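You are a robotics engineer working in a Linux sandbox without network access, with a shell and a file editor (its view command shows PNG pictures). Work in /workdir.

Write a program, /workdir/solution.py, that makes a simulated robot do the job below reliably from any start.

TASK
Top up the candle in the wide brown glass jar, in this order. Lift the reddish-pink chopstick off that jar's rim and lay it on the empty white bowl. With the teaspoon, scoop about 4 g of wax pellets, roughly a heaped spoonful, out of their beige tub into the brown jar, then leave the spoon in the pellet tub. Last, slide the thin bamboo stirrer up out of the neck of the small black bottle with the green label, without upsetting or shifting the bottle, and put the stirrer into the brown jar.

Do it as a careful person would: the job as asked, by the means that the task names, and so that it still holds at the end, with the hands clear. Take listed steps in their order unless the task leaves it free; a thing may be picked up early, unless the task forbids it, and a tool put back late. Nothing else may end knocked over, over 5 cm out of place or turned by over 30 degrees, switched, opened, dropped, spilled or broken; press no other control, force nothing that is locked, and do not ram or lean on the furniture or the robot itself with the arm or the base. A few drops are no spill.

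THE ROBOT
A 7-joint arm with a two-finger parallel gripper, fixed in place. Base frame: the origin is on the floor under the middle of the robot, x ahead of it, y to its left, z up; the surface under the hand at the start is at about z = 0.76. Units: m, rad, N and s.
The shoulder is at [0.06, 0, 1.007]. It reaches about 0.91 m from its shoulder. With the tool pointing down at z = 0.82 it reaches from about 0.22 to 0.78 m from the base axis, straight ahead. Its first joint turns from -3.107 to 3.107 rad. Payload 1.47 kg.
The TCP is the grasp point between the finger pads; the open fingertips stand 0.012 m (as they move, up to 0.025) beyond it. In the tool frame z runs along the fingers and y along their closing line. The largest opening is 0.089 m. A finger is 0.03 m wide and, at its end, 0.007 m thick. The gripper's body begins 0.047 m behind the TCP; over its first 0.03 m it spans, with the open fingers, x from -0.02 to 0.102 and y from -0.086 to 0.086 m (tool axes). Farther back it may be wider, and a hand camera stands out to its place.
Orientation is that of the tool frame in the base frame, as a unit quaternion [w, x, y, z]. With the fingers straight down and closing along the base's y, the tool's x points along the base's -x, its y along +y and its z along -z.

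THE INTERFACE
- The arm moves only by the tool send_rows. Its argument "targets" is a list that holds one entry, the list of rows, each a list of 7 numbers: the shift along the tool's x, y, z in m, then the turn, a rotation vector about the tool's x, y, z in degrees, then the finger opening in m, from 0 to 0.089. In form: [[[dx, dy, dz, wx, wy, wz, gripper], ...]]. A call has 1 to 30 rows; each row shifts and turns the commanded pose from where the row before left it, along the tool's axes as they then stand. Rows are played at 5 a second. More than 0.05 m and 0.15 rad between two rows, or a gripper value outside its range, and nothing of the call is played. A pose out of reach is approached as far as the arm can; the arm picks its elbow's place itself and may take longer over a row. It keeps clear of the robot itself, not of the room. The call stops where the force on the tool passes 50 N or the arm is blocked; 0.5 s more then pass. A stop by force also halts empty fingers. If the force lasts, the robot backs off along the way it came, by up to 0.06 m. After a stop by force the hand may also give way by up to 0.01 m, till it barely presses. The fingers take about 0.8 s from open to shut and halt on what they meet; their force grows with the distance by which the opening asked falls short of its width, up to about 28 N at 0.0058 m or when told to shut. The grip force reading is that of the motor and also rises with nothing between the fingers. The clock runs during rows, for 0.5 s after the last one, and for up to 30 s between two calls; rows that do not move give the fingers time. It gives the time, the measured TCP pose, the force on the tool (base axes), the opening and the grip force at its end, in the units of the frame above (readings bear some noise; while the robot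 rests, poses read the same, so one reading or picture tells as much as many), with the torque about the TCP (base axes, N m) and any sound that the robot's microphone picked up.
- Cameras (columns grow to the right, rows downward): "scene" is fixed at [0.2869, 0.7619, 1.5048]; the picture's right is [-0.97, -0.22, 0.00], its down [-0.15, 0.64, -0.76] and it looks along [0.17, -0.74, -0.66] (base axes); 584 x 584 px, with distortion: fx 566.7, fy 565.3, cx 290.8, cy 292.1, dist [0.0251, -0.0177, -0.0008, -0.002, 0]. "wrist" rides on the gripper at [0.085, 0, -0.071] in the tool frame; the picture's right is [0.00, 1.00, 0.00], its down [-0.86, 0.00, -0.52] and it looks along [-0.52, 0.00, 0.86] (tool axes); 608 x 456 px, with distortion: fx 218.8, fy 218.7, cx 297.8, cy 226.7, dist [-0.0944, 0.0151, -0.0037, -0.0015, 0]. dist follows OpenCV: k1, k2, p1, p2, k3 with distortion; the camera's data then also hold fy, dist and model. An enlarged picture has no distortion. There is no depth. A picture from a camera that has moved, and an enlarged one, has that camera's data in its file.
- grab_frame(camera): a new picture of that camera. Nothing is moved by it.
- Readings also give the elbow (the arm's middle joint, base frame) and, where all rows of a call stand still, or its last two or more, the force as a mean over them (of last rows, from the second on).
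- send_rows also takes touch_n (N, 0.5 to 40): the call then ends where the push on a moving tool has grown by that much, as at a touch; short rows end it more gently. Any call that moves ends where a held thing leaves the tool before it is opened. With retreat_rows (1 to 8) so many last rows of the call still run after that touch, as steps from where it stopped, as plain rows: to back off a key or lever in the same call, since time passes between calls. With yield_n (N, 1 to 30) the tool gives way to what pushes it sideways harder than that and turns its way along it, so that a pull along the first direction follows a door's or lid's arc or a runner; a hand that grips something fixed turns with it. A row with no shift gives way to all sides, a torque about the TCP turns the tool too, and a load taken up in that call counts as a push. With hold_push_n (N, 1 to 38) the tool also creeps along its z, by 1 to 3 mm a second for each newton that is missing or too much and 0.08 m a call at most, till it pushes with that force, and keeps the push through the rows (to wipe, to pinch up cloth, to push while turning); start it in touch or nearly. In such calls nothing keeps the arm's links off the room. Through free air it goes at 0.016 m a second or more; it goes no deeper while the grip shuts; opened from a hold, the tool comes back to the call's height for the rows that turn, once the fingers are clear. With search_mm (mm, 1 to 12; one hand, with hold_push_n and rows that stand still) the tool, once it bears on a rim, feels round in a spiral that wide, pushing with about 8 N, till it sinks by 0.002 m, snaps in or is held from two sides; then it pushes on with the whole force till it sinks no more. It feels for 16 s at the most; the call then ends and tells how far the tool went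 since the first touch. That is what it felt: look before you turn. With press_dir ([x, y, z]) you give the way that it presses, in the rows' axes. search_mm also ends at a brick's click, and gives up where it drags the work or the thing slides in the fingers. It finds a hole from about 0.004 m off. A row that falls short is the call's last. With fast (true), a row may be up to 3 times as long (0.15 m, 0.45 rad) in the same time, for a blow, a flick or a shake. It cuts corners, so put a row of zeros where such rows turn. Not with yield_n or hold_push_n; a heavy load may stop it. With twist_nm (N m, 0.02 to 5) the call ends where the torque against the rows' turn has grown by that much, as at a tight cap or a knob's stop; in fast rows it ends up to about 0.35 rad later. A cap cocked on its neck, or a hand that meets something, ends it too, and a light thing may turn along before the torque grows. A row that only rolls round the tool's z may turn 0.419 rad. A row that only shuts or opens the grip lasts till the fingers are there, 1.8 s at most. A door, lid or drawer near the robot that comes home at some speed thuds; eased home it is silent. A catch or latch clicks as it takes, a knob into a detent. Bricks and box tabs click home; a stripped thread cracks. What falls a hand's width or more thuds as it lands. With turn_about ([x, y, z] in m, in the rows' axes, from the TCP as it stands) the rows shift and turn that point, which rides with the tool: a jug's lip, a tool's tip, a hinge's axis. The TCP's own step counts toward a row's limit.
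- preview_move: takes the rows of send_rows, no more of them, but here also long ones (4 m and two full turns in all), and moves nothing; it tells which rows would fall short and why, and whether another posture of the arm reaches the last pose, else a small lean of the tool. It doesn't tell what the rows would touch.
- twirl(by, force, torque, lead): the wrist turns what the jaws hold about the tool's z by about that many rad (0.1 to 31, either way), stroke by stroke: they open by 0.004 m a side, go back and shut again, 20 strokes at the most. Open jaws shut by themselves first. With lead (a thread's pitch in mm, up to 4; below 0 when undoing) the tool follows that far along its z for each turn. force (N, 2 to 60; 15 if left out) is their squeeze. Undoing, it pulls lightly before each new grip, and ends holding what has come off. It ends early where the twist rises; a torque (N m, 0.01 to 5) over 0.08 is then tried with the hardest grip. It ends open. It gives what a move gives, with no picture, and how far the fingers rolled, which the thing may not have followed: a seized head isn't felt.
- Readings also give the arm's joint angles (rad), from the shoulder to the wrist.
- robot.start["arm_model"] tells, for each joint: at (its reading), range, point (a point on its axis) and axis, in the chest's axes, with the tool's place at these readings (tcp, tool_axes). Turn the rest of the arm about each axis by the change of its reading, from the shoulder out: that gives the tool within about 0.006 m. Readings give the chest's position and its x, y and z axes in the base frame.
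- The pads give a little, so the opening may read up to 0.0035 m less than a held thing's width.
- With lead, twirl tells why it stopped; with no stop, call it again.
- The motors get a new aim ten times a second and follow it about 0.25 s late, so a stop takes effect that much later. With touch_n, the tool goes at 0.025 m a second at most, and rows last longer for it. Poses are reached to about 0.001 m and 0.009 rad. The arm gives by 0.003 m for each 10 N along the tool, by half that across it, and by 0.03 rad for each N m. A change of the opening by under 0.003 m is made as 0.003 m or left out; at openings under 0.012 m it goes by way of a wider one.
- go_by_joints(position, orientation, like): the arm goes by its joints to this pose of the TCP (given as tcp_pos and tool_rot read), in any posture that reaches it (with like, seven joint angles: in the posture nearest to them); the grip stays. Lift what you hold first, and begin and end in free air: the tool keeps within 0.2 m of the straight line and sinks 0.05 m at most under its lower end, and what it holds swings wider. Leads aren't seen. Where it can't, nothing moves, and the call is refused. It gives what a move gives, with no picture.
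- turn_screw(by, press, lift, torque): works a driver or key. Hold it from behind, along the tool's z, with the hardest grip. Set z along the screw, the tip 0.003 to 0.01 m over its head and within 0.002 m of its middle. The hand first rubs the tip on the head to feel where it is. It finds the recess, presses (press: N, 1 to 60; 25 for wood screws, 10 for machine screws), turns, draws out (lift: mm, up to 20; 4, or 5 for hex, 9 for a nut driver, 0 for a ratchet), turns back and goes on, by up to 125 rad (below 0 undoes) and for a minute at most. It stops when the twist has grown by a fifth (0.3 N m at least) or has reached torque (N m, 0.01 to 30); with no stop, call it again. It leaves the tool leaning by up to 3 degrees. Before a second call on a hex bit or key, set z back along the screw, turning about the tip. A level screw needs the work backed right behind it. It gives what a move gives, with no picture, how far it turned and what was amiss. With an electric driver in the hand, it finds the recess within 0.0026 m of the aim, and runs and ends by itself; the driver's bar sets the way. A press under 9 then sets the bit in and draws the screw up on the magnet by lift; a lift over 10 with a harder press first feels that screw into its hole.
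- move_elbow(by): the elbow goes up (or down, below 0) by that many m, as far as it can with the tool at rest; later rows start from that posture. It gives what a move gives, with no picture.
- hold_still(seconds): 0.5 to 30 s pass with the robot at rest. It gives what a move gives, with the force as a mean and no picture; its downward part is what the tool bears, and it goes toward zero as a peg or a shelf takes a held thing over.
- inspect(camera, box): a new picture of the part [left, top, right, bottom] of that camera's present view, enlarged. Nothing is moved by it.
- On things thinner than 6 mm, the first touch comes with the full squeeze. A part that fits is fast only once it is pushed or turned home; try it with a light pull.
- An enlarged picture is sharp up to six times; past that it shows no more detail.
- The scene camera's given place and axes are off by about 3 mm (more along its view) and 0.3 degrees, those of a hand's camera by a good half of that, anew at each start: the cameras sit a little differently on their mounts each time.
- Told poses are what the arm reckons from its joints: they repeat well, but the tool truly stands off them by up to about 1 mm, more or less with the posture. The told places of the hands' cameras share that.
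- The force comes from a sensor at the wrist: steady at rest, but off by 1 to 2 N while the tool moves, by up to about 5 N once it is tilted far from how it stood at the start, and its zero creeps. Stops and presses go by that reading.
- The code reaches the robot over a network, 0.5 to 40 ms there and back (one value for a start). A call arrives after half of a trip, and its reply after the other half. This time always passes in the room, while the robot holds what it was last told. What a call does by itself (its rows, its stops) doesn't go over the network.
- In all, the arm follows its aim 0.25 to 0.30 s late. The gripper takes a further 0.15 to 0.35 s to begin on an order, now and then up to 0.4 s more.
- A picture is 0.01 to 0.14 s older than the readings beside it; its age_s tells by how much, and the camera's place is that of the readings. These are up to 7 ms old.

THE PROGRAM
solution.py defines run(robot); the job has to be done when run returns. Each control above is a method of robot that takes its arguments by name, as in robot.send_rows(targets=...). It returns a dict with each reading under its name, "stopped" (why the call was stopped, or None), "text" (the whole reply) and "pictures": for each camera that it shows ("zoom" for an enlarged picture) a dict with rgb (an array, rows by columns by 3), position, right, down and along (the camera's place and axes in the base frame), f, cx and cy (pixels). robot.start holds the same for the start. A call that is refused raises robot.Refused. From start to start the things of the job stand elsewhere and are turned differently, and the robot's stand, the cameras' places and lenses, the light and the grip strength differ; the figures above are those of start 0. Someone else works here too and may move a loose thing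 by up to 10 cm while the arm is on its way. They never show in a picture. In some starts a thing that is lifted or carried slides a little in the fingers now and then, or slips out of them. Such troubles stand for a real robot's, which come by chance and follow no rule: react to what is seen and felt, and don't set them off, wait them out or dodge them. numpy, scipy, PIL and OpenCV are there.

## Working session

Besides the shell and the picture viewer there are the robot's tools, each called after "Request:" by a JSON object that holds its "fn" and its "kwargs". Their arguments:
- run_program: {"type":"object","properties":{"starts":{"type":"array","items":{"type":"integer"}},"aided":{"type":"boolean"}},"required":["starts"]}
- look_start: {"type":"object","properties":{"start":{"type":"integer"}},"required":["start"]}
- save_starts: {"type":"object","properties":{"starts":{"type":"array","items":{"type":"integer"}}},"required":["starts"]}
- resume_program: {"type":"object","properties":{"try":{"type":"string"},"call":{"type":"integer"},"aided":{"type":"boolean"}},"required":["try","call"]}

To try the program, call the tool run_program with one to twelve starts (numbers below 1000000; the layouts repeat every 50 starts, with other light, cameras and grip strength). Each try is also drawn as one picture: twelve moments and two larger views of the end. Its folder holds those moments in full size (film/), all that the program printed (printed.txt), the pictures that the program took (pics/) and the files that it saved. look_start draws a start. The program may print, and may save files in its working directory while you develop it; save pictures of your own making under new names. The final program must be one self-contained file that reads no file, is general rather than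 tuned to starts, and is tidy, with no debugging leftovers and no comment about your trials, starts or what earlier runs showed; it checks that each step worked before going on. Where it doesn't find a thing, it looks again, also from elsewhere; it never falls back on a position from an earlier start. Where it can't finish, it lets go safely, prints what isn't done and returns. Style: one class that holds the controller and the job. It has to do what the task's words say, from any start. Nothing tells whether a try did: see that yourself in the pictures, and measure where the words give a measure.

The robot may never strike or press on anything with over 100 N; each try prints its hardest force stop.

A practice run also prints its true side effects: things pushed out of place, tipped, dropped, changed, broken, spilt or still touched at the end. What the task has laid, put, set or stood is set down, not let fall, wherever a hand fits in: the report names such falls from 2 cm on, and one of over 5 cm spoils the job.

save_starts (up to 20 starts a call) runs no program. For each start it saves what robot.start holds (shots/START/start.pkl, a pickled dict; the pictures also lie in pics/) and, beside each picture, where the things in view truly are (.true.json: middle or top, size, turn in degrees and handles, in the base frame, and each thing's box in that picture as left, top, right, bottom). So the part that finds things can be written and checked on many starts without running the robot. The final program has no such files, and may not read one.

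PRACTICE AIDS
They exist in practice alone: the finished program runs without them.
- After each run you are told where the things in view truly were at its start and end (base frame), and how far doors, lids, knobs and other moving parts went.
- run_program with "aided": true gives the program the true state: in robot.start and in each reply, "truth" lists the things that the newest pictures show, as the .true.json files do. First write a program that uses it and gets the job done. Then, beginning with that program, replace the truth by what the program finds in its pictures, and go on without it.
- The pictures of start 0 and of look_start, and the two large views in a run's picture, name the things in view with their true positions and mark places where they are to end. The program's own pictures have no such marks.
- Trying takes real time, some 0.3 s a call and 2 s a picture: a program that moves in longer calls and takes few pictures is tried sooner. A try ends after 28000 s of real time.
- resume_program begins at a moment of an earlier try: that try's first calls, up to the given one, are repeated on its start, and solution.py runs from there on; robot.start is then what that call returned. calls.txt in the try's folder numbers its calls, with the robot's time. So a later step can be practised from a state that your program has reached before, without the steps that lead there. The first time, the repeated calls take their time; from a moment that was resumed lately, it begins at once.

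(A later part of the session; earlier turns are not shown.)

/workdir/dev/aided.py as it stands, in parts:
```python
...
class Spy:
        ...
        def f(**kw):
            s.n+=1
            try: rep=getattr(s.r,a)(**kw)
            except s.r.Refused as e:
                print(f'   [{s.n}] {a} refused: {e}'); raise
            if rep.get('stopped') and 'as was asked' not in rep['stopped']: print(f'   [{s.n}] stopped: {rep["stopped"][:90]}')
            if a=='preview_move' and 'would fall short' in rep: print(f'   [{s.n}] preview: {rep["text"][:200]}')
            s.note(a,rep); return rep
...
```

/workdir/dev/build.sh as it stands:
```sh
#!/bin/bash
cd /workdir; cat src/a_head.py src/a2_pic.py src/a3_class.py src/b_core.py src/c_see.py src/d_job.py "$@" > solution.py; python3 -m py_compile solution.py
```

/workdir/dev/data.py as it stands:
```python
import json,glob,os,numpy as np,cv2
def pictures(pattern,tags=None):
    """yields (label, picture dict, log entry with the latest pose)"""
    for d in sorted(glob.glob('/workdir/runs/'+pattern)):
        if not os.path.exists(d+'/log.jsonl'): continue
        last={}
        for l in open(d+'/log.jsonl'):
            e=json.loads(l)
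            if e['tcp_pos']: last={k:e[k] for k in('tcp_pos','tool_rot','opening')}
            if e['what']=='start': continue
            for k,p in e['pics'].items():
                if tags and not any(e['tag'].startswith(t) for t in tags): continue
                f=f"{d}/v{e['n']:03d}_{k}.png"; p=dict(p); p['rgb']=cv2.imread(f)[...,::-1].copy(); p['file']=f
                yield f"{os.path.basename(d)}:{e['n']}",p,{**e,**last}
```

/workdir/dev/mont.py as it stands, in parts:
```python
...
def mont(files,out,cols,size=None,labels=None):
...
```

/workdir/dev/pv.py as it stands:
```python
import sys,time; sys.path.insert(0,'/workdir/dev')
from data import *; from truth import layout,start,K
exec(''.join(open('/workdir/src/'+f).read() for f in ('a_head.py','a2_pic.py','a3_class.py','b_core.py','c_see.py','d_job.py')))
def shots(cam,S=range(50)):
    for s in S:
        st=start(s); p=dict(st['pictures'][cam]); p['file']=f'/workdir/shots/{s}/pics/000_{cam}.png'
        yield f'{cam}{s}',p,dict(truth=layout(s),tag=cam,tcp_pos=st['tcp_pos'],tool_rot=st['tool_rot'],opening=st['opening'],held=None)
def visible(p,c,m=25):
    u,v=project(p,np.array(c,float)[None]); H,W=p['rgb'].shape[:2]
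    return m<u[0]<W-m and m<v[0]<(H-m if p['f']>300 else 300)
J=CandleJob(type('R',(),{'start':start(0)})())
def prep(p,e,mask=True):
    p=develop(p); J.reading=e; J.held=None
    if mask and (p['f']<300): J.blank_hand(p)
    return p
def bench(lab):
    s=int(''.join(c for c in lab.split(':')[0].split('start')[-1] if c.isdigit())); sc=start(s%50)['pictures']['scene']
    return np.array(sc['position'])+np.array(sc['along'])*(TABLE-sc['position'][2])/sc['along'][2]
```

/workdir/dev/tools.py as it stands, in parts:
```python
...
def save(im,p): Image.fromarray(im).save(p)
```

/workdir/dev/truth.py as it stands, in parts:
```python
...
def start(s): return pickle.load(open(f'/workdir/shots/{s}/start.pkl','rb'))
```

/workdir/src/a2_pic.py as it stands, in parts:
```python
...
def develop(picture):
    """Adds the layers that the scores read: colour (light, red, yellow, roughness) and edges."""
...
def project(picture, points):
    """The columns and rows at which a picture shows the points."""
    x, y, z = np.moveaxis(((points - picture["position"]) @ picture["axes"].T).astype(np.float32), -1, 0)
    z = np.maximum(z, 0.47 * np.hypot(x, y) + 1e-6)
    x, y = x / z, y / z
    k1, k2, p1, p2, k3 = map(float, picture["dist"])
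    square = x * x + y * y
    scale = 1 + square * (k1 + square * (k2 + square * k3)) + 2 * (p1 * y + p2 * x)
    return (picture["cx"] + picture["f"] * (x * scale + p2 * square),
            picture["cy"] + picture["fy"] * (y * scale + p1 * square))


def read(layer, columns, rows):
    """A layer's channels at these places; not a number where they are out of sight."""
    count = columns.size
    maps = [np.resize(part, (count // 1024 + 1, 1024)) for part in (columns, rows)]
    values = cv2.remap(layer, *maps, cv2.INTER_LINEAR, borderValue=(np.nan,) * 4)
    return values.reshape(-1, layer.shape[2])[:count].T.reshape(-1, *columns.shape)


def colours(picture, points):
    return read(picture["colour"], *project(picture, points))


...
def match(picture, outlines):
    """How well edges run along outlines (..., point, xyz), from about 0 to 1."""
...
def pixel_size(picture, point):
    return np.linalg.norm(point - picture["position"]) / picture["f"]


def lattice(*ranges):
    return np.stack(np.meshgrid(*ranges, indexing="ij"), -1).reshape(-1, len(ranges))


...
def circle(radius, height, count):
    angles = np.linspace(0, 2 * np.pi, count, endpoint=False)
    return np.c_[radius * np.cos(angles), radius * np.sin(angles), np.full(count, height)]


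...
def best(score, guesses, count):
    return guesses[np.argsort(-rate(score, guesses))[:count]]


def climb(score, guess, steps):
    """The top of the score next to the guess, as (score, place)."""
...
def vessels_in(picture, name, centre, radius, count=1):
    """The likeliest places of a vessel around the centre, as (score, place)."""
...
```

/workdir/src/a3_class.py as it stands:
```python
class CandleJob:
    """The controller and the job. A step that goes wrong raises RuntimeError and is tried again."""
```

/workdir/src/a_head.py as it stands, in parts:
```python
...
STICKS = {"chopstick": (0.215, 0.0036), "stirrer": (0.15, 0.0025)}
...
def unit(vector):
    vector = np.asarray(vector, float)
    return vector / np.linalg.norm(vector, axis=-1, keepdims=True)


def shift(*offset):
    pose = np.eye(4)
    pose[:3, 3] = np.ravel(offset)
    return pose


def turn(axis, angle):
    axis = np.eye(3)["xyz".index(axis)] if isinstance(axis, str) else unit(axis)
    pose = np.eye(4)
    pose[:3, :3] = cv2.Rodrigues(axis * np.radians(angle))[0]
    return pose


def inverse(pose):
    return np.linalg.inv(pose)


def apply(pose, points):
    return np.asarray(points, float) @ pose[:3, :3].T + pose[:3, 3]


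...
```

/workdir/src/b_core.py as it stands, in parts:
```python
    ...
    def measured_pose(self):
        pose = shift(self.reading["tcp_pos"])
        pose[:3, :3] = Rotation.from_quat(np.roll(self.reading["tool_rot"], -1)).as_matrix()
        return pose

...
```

View /workdir/dev/m1.png

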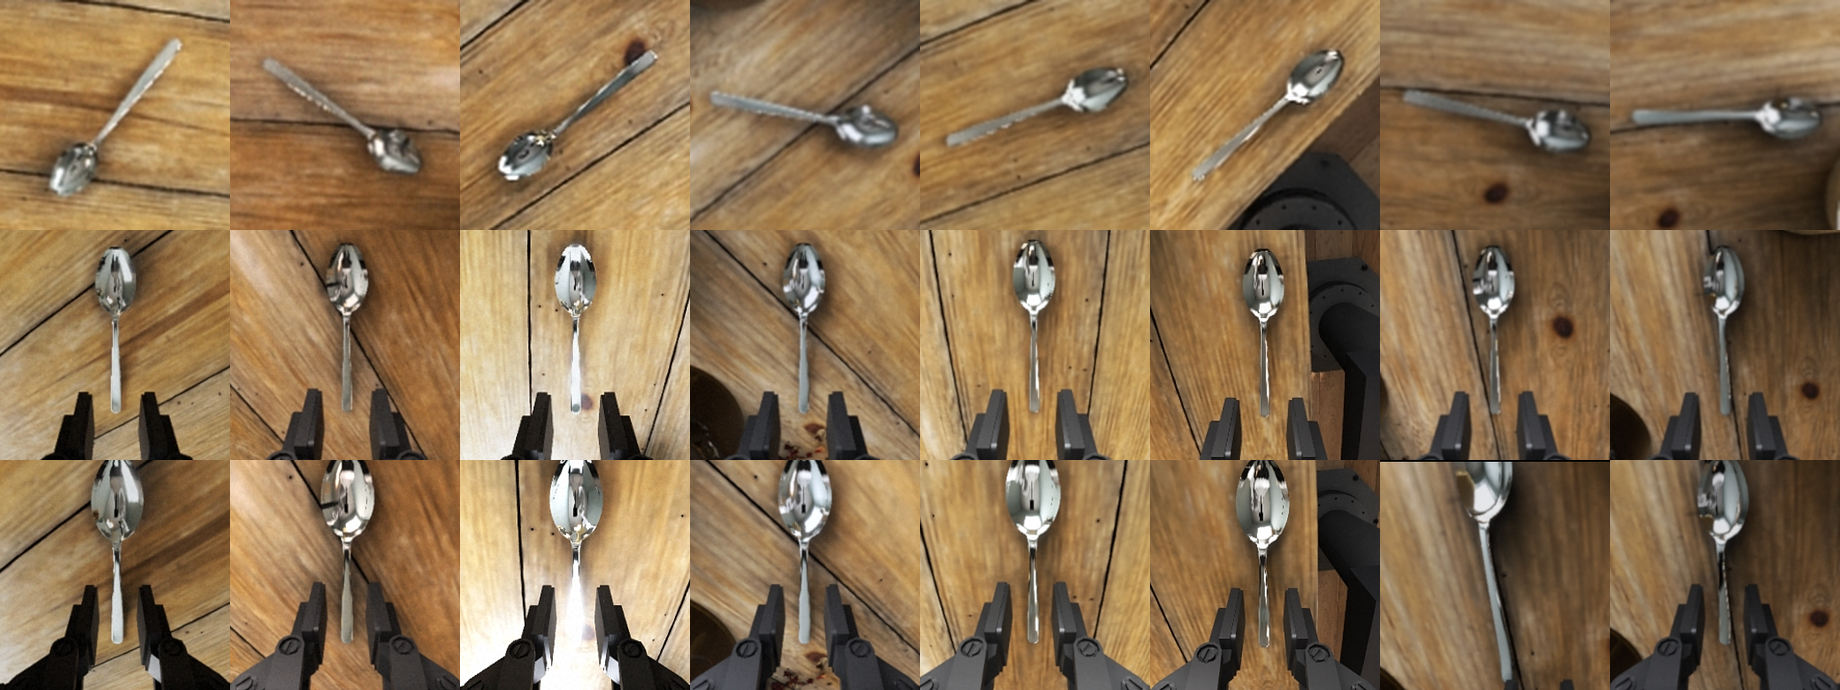

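```bash
cd /workdir
python3 - <<'E'
import sys; sys.path.insert(0,'dev')
from pv import *
from PIL import Image
ims=[]
for s in range(50):
    p=start(s)['pictures']['wrist']; 
    if s<8: print(s,p['f'],p.get('fy'),p['cx'],p['cy'],p['dist'],start(s)['opening'],np.round(apply(inverse(shift(start(s)['tcp_pos'])@turn('y',180)),p['position']),4),start(s)['tool_rot'])
L=list(pictures('013_start[23]',['find bowl']))
row=[np.array(Image.fromarray(L[k][1]['rgb']).crop((60,240,560,420)).resize((1500,540),Image.LANCZOS)) for k in (0,2)]
g=(np.vstack(row)/255.)**0.6*255
Image.fromarray(g.astype(np.uint8)).save('dev/m1.png')
E
```

```text
0 218.8 218.7 297.8 226.7 [-0.0944  0.0151 -0.0037 -0.0015  0.    ] 0.0887 [ 0.0855 -0.0002 -0.0708] [0.0, 0.0, 1.0, 0.0]
1 218.8 218.7 297.8 226.7 [-0.0944  0.0151 -0.0037 -0.0015  0.    ] 0.0889 [ 0.0855 -0.0003 -0.0707] [0.0, 0.0, 1.0, 0.0]
2 218.8 218.7 297.8 226.7 [-0.0944  0.0151 -0.0037 -0.0015  0.    ] 0.0888 [ 0.0846 -0.0005 -0.0708] [-0.001, -0.001, 1.0, 0.001]
3 218.8 218.7 297.8 226.7 [-0.0944  0.0151 -0.0037 -0.0015  0.    ] 0.0887 [ 0.0852  0.0005 -0.0707] [0.0, 0.001, 1.0, 0.0]
4 218.8 218.7 297.8 226.7 [-0.0944  0.0151 -0.0037 -0.0015  0.    ] 0.0888 [ 0.0852  0.0009 -0.0708] [0.0, 0.001, 1.0, -0.001]
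5 218.8 218.7 297.8 226.7 [-0.0944  0.0151 -0.0037 -0.0015  0.    ] 0.089 [ 0.0847  0.0003 -0.0709] [0.0, 0.0, 1.0, 0.0]
6 218.8 218.7 297.8 226.7 [-0.0944  0.0151 -0.0037 -0.0015  0.    ] 0.0888 [ 0.0849  0.0002 -0.0707] [0.0, 0.001, 1.0, 0.0]
7 218.8 218.7 297.8 226.7 [-0.0944  0.0151 -0.0037 -0.0015  0.    ] 0.0887 [ 0.0852 -0.0005 -0.0709] [0.0, -0.001, 1.0, 0.001]
```

View /workdir/dev/m1.png

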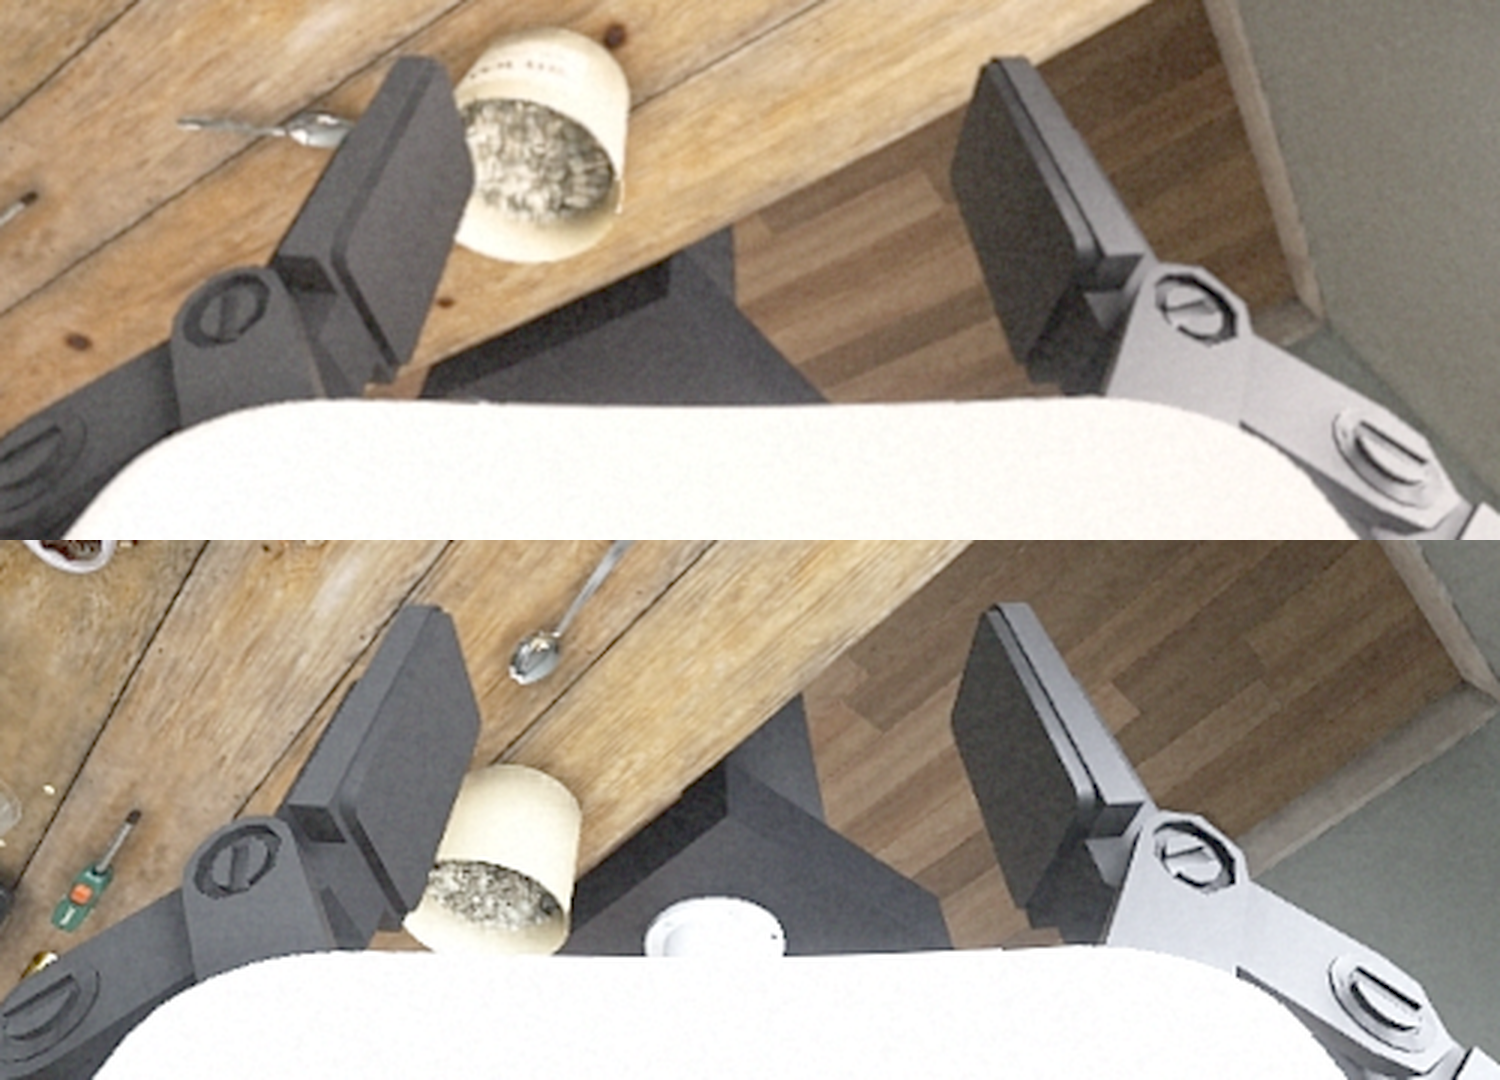

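```bash
cd /workdir; cat > dev/p4.py <<'E'
from pv import *
import warnings; warnings.simplefilter('ignore')
from PIL import Image
def tool(e):
    J.reading=e; return J.measured_pose()
# segments as (x, y beyond the opening's half, z)
SEG=np.array([[(0.012,0,0.0105),(-0.012,0,0.0105)],[(-0.015,0,0.006),(-0.015,0,-0.016)],[(0.015,0.0075,0.010),(0.015,0.0105,-0.004)]])
def outline(seg,opening):
    pts=np.linspace(seg[:,0],seg[:,1],12,axis=1)+(0,opening/2,0)
    return np.vstack([pts,pts*(1,-1,1)])
def fit(p,e,seg):
    T=tool(e); o=outline(seg,e['opening'])
    sc=lambda d: match(p,apply(T,o-d[:,None,None])).mean(-1)
    g=best(sc,lattice(*[np.arange(-0.006,0.0061,0.001)]*3),1)[0]
    return climb(sc,g,(0.0006,)*3)
P=[(l,develop(p),e) for l,p,e in shots('wrist',range(0,50,2))]
for it in range(3):
    F=[fit(p,e,SEG) for l,p,e in P]; D=np.array([f[1] for f in F]); print('score',np.percentile([f[0] for f in F],[0,10,50]).round(2),'mean',(D.mean(0)*1000).round(2),'sd',(D.std(0)*1000).round(2))
    D-=np.median(D,0)
    for k,ax in enumerate((2,0,1)):
        bestv=None
        for a in np.arange(-0.003,0.0031,0.00025):
          for b in ((a,) if k<2 else a+np.arange(-0.002,0.0021,0.0005)):
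            s=SEG[k:k+1].copy(); s[0,0,ax]+=a; s[0,1,ax]+=b
            v=np.mean([match(p,apply(tool(e),outline(s,e['opening'])-d)).mean() for (l,p,e),d in zip(P,D)])
            if bestv is None or v>bestv[0]: bestv=(v,s[0])
        SEG[k]=bestv[1]; print(k,round(bestv[0],2),(SEG[k]*1000).round(2).tolist())
np.save('dev/seg.npy',SEG)
l,p,e=P[1]; im=cv2.resize(p['rgb'],None,fx=3,fy=3,interpolation=cv2.INTER_CUBIC)
u,v=project(p,apply(tool(e),outline(SEG,e['opening'])-fit(p,e,SEG)[1]))
for a,b in zip(u.ravel(),v.ravel()): cv2.circle(im,(int(a*3+1),int(b*3+1)),2,(255,0,255),-1)
Image.fromarray(im[720:1200,300:1500]).save('dev/m1.png')
E
OMP_NUM_THREADS=1 python3 dev/p4.py
```

```text
score [0.4  0.43 0.51] mean [-0.05  0.84 -0.47] sd [2.55 1.32 2.7 ]
0 0.42 [[12.0, 0.0, 10.25], [-12.0, 0.0, 10.25]]
1 0.44 [[-13.0, 0.0, 6.0], [-13.0, 0.0, -16.0]]
2 0.36 [[15.0, 7.0, 10.0], [15.0, 8.0, -4.0]]
score [0.51 0.57 0.63] mean [ 0.12  0.42 -0.51] sd [1.41 0.95 2.1 ]
0 0.59 [[12.0, 0.0, 10.75], [-12.0, 0.0, 10.75]]
1 0.61 [[-13.75, 0.0, 6.0], [-13.75, 0.0, -16.0]]
2 0.61 [[15.0, 7.75, 10.0], [15.0, 7.75, -4.0]]
score [0.65 0.69 0.75] mean [-0.02  0.44  0.01] sd [1.46 0.95 2.12]
0 0.6 [[12.0, 0.0, 11.0], [-12.0, 0.0, 11.0]]
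1 0.62 [[-13.25, 0.0, 6.0], [-13.25, 0.0, -16.0]]
2 0.64 [[15.0, 8.25, 10.0], [15.0, 8.25, -4.0]]
```

View /workdir/dev/m1.png

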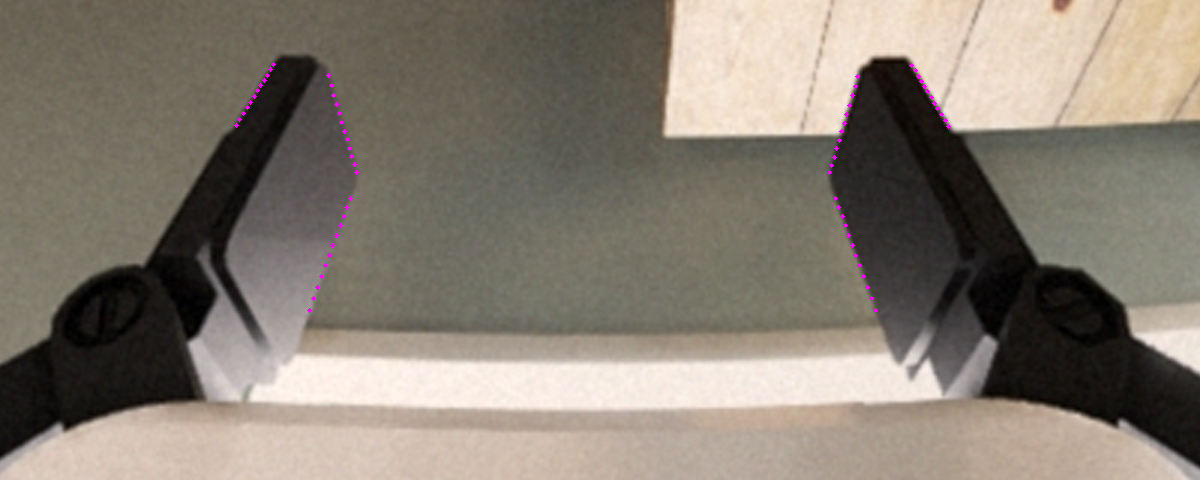

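```bash
cd /workdir; cat > dev/p5.py <<'E'
from pv import *
import warnings; warnings.simplefilter('ignore')
def tool(e):
    J.reading=e; return J.measured_pose()
SEG=np.array([[(0.011,0,0.011),(-0.011,0,0.011)],[(-0.0135,0,0.008),(-0.0135,0,-0.016)],[(0.0135,0.009,0.010),(0.0135,0.009,-0.002)],[(0.0135,0.003,0.0125),(0.0135,0.008,0.0125)]])
def outline(seg,opening):
    pts=np.linspace(seg[:,0],seg[:,1],12,axis=1)+(0,opening/2,0)
    return np.vstack([pts,pts*(1,-1,1)])
def fit(p,e,seg):
    T=tool(e); o=outline(seg,e['opening'])
    sc=lambda d: match(p,apply(T,o-d[:,None,None])).mean(-1)
    g=best(sc,lattice(*[np.arange(-0.007,0.0071,0.001)]*3),1)[0]
    return climb(sc,g,(0.0006,)*3)
P=[(l,develop(p),e) for l,p,e in shots('wrist',range(0,50))]
for it in range(3):
    F=[fit(p,e,SEG[:3] if it==0 else SEG) for l,p,e in P]; D=np.array([f[1] for f in F]); print('score',np.percentile([f[0] for f in F],[0,10,50]).round(2),'mean',(D.mean(0)*1000).round(2),'sd',(D.std(0)*1000).round(2))
    if it==2: break
    for k,ax in ((2,1),(3,2)):
        bestv=None
        for a in np.arange(-0.002,0.0021,0.0001):
            s=SEG[k:k+1].copy(); s[0,:,ax]+=a
            v=np.mean([match(p,apply(tool(e),outline(s,e['opening'])-d)).mean() for (l,p,e),d in zip(P,D)])
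            if bestv is None or v>bestv[0]: bestv=(v,s[0])
        SEG[k]=bestv[1]; print(k,round(bestv[0],2),(SEG[k]*1000).round(2).tolist())
for s in (2,3,4,5,6,8,9,16):
    others=[fit(develop(p),e,SEG) for l,p,e in pictures(f'013_start{s}',['survey','find']) if e['opening']>0.088]
    print(s,(D[s]*1000).round(1),[(o[1]*1000).round(1).tolist() for o in others])
    E0,E1=[],[]
    for l,p,e in pictures(f'013_start{s}',['find bowl','find jar','find tub']):
        n=e['tag'][5:]; c=np.array(e['truth'][n]['centre']); q=prep(p,e); T=tool(e)
        a=vessels_in(q,n,c,0.02)[0][1]-c[:2]; q['position']=q['position']+T[:3,:3]@D[s]
        b=vessels_in(q,n,c,0.02)[0][1]-c[:2]
        E0.append(T[:2,:2].T@a); E1.append(T[:2,:2].T@b)
    print('    before',(np.mean(E0,0)*1000).round(1),(np.std(E0,0)*1000).round(1),'after',(np.mean(E1,0)*1000).round(1),(np.std(E1,0)*1000).round(1))
E
OMP_NUM_THREADS=1 python3 dev/p5.py
```

```text
score [0.62 0.67 0.75] mean [0.08 0.42 0.35] sd [1.52 1.04 2.11]
2 0.77 [[13.5, 9.0, 10.0], [13.5, 9.0, -2.0]]
3 0.67 [[13.5, 3.0, 13.3], [13.5, 8.0, 13.3]]
score [0.61 0.67 0.74] mean [0.04 0.43 0.34] sd [1.5  1.04 2.17]
2 0.76 [[13.5, 9.0, 10.0], [13.5, 9.0, -2.0]]
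3 0.72 [[13.5, 3.0, 13.3], [13.5, 8.0, 13.3]]
score [0.61 0.67 0.74] mean [0.04 0.43 0.34] sd [1.5  1.04 2.17]
2 [-0.8  0.4 -0.6] [[-1.4, -0.6, -0.6], [-1.4, -0.7, -0.8], [-1.1, -0.2, -0.8]]
    before [ 1.9 -1.6] [0.3 0.7] after [ 1.1 -1.2] [0.3 0.7]
3 [ 0.2 -0.7 -0.8] [[0.2, 0.0, -0.5], [0.7, -0.5, -0.7], [0.4, 0.1, -0.7]]
    before [0.9 0. ] [0.4 0.4] after [ 1.  -0.7] [0.4 0.5]
4 [-0.8  1.1  0.1] [[-0.7, 1.9, -0.4], [-0.8, 1.8, -0.2], [-0.4, 1.3, 0.2]]
    before [ 2.  -1.7] [0.3 0.2] after [ 1.2 -0.6] [0.2 0.2]
5 [-1.9  2.   1.2] [[-2.8, 1.3, 0.6], [-2.6, 1.6, 0.9], [-2.7, 1.6, 0.8]]
    before [ 3.7 -2.5] [0.6 0.3] after [2.5 0.1] [0.2 0.4]
6 [2.5 1.3 0.6] [[2.1, 1.4, -0.2], [1.9, 1.5, -0.2], [2.3, 1.7, -0.2]]
    before [-0.7 -2.2] [0.5 1. ] after [ 1.9 -1. ] [0.5 1. ]
8 [ 1.1  0.8 -1.2] [[0.1, 0.4, -1.9], [0.2, 0.7, -1.2], [0.7, 0.2, -1.4]]
    before [ 1.2 -0.2] [0.4 0.3] after [1.8 0.2] [0.5 0.8]
9 [-0.6  0.4  0.2] [[-1.2, -0.3, 0.2], [-1.1, 0.0, 0.4], [-0.8, -0.2, 0.1]]
    before [ 2.5 -0.6] [0.8 0.6] after [ 2.1 -0.2] [0.9 0.6]
16 [ 2.2 -0.2 -1.9] [[1.9, 0.1, -2.6], [1.7, -0.1, -2.5], [1.9, 0.1, -1.8]]
    before [-0.6 -1.1] [0.4 0.4] after [ 1.2 -1.3] [0.4 0.4]
```

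```bash
cd /workdir; python3 - <<'E'
s=open('src/a2_pic.py').read()
s=s.replace('''    return (picture["cx"] + picture["f"] * (x * scale + p2 * square),
            picture["cy"] + picture["fy"] * (y * scale + p1 * square))''','''    return (picture["cx"] - 0.5 + picture["f"] * (x * scale + p2 * square),
            picture["cy"] - 0.5 + picture["fy"] * (y * scale + p1 * square))''')
open('src/a2_pic.py','w').write(s)
E
OMP_NUM_THREADS=1 python3 dev/p5.py | grep -v '^[0-9]* \['; python3 - <<'E'
import sys; sys.path.insert(0,'/workdir/dev')
from data import *
for l,p,e in list(pictures('013_start2',['zoom','load'])): print(l,p['rgb'].shape,{k:p[k] for k in p if k not in('rgb',)})
E
```

```text
score [0.62 0.67 0.75] mean [0.28 0.17 0.48] sd [1.53 1.05 2.09]
2 0.77 [[13.5, 9.0, 10.0], [13.5, 9.0, -2.0]]
3 0.66 [[13.5, 3.0, 13.3], [13.5, 8.0, 13.3]]
score [0.62 0.67 0.74] mean [0.24 0.17 0.49] sd [1.51 1.05 2.18]
2 0.76 [[13.5, 9.0, 10.0], [13.5, 9.0, -2.0]]
3 0.72 [[13.5, 3.0, 13.3], [13.5, 8.0, 13.3]]
score [0.62 0.67 0.74] mean [0.24 0.17 0.49] sd [1.51 1.05 2.18]
    before [ 1.4 -1. ] [0.3 0.7] after [ 0.7 -0.9] [0.3 0.6]
    before [0.3 0.7] [0.4 0.4] after [ 0.7 -0.4] [0.4 0.5]
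    before [ 1.4 -1.1] [0.3 0.2] after [ 0.7 -0.2] [0.2 0.2]
    before [ 3.  -1.9] [0.6 0.3] after [2.1 0.5] [0.2 0.4]
    before [-1.5 -1.9] [0.7 0.8] after [ 1.8 -0.5] [0.3 1.1]
    before [0.5 0.4] [0.3 0.3] after [1.5 0.6] [0.5 0.8]
    before [1.8 0. ] [0.9 0.6] after [1.7 0.2] [0.9 0.6]
    before [-1.2 -0.5] [0.4 0.4] after [ 0.9 -0.8] [0.4 0.4]
013_start2:59 (454, 608, 3) {'position': [0.2297, 0.4312, 0.987], 'right': [0.3162, -0.9487, 0.0004], 'down': [-0.865, -0.2881, 0.4109], 'along': [-0.3896, -0.1303, -0.9117], 'f': 460.8, 'cx': 306.9, 'cy': 425.3, 'age_s': 0.033, 'file': '/workdir/runs/013_start2/v059_zoom.png'}
013_start2:66 (454, 608, 3) {'position': [0.2634, 0.6652, 0.9871], 'right': [0.3191, -0.9478, 0.0014], 'down': [-0.8531, -0.2865, 0.4361], 'along': [-0.4129, -0.1403, -0.8999], 'f': 460.8, 'cx': 306.9, 'cy': 425.3, 'age_s': 0.032, 'file': '/workdir/runs/013_start2/v066_zoom.png'}
013_start2:81 (454, 608, 3) {'position': [-0.0803, 0.6419, 1.1089], 'right': [0.8369, -0.5474, 0.0013], 'down': [-0.5213, -0.7978, -0.3031], 'along': [0.167, 0.253, -0.9529], 'f': 870.7, 'cx': 304.1, 'cy': 568.7, 'age_s': 0.043, 'file': '/workdir/runs/013_start2/v081_zoom.png'}
013_start2:84 (454, 608, 3) {'position': [0.1627, 0.6491, 1.1089], 'right': [0.8025, 0.5967, 0.0002], 'down': [0.569, -0.7651, -0.3014], 'along': [-0.1796, 0.2419, -0.9535], 'f': 870.7, 'cx': 306.2, 'cy': 568.7, 'age_s': 0.054, 'file': '/workdir/runs/013_start2/v084_zoom.png'}
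```

```bash
cd /workdir
python3 - <<'E'
import sys; sys.path.insert(0,'dev')
from data import *; from mont import mont
L=[(l,p['file'],e['tag']) for l,p,e in pictures('013_start[23569]',['zoom stirrer'])]
M=[(l,p['file'],e['tag']) for l,p,e in pictures('013_start[23569]',['confirm stirrer'])]
L=L[0::2]+L[1::2]+M[0::2]
mont([x[1] for x in L],'dev/m1.png',5,380,[x[0]+x[2] for x in L])
E
```

```text
(no output)
```

View /workdir/dev/m1.png

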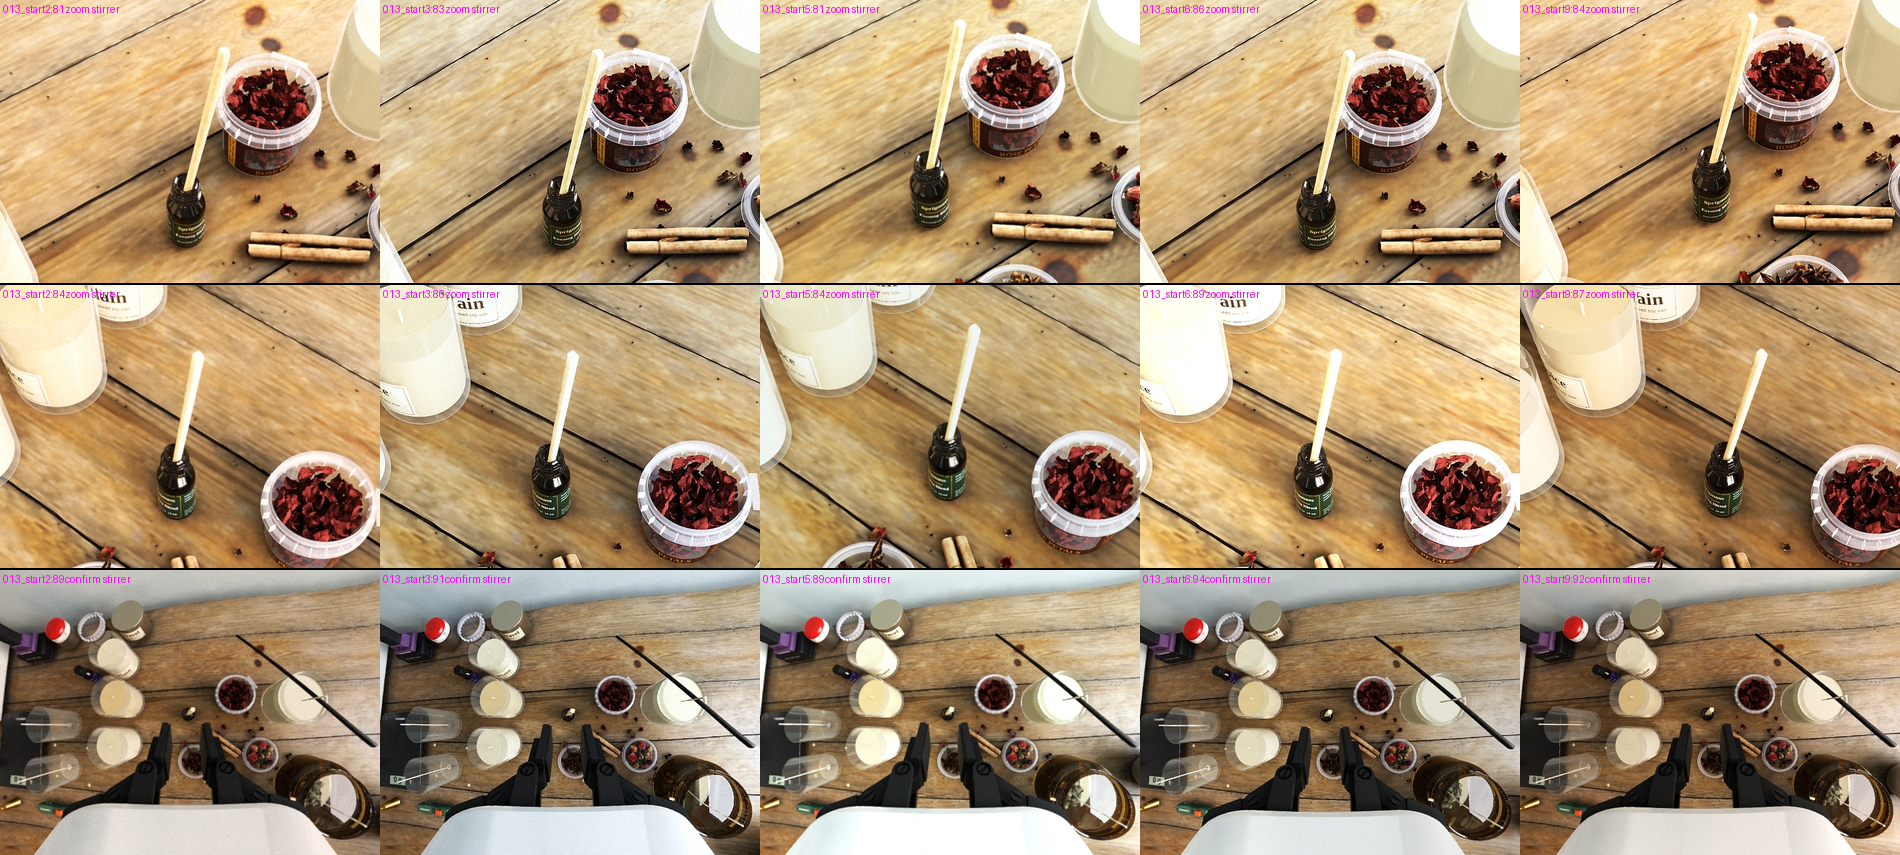

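```bash
cd /workdir; cat >> dev/pv.py <<'E'
import warnings; warnings.simplefilter('ignore')
def true_ends(t,name):
    T=t[name]; c=np.array(T['centre']); L=STICKS[name][0]
    if name=='chopstick': d=turn('z',T['yaw'])[:3,0]
    else:
        o=[turn('z',T['yaw'])[:3,:3]@np.array([s*np.cos(np.radians(T['tilt'])),0,np.sin(np.radians(abs(T['tilt'])))]) for s in(1,-1)]
        d=max(o,key=lambda d:d[:2]@(c[:2]-np.array(t['bottle']['centre'][:2])))
    return np.array([c-d*L/2,c+d*L/2])
E
cat > dev/p6.py <<'E'
from pv import *
for name,tags,k in (('stirrer',['zoom stirrer'],0.45),('stirrer',['find jar'],0.45),('chopstick',['find jar','find bowl'],0.03),('chopstick',['confirm chop'],0.5)):
    A=[]
    for l,p,e in pictures('01[03]*',tags):
        if name not in e['truth'] or 'bottle' not in e['truth'] or (name=='stirrer' and e['truth'][name]['tilt']<70): continue
        q=prep(p,e); a,b=true_ends(e['truth'],name); pts=a+np.linspace(k,0.97,30)[:,None]*(b-a)
        side=unit(np.cross(b-a,pts-q['position'])); r=STICKS[name][1]; px=pixel_size(q,b)
        offs=np.linspace(-0.005,0.005,21); w=np.array([1,-2,0,0]) if name=='stirrer' else np.array([0,1,-0.7,0])
        o=max(offs,key=lambda o:np.nan_to_num(np.nanmean(w@(2*colours(q,pts+o*side)-colours(q,pts+(o+1.5*r+px)*side)-colours(q,pts+(o-1.5*r-px)*side))),nan=-9))
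        c,lft,rgt=(colours(q,pts+(o+s*(1.5*r+px))*side) for s in(0,1,-1))
        A.append(np.r_[np.nanmedian(c,1),np.nanmedian(c-(lft+rgt)/2,1),np.nanpercentile(np.minimum(w@(c-lft),w@(c-rgt)),[20,50]),np.nanmedian(w@c),o*1000])
    print(name,tags,len(A)); print(np.nanpercentile(A,[0,10,50,90,100],axis=0).round(2))
E
OMP_NUM_THREADS=1 python3 dev/p6.py
```

```text
stirrer ['zoom stirrer'] 16
[[ 5.32 -0.02 -0.    0.    0.33 -0.23 -0.35 -0.04 -0.08  0.28  5.23 -2.  ]
 [ 5.48 -0.01  0.    0.    0.33 -0.21 -0.35 -0.04 -0.05  0.3   5.36 -0.75]
 [ 5.55  0.02  0.09  0.01  0.5  -0.15 -0.2  -0.03  0.47  0.61  5.52 -0.5 ]
 [ 5.61  0.05  0.23  0.02  0.84 -0.12  0.01 -0.01  0.82  0.92  5.62  1.  ]
 [ 5.62  0.07  0.25  0.02  0.9  -0.11  0.04 -0.01  0.97  1.15  5.63  1.5 ]]
stirrer ['find jar'] 35
[[ 5.42 -0.    0.01  0.02  0.78 -0.3  -0.37 -0.04  1.06  1.15  5.34 -5.  ]
 [ 5.49 -0.    0.03  0.03  0.83 -0.28 -0.35 -0.03  1.07  1.18  5.44 -4.2 ]
 [ 5.57  0.01  0.06  0.04  0.97 -0.21 -0.3  -0.03  1.22  1.33  5.53 -0.5 ]
 [ 5.6   0.04  0.11  0.05  1.09 -0.17 -0.23 -0.03  1.3   1.44  5.59  1.8 ]
 [ 5.6   0.08  0.14  0.05  1.13 -0.16 -0.23 -0.02  1.45  1.56  5.6   2.5 ]]
chopstick ['find jar', 'find bowl'] 68
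[[ 4.33  0.35  0.15  0.02 -0.95  0.22 -0.04 -0.04  0.13  0.19  0.2  -4.  ]
 [ 4.44  0.42  0.19  0.02 -0.86  0.27 -0.02 -0.02  0.2   0.24  0.28 -3.  ]
 [ 4.71  0.49  0.25  0.03 -0.36  0.36  0.13 -0.01  0.24  0.28  0.32 -1.  ]
 [ 4.94  0.56  0.31  0.05  0.66  0.48  0.21  0.    0.28  0.32  0.35  0.  ]
 [ 5.06  0.6   0.34  0.09  0.86  0.51  0.24  0.01  0.3   0.34  0.4   1.  ]]
chopstick ['confirm chop'] 22
[[ 4.37  0.48  0.2   0.02  0.23  0.29 -0.06 -0.02  0.2   0.32  0.31 -2.5 ]
 [ 4.47  0.51  0.21  0.02  0.35  0.32 -0.06 -0.02  0.24  0.34  0.34 -1.5 ]
 [ 4.63  0.54  0.26  0.03  0.47  0.34 -0.04 -0.01  0.29  0.35  0.37 -0.5 ]
 [ 4.79  0.6   0.29  0.03  0.56  0.35  0.01 -0.01  0.31  0.37  0.39  1.45]
 [ 4.87  0.63  0.3   0.04  0.58  0.37  0.02 -0.01  0.32  0.37  0.43  1.5 ]]
```

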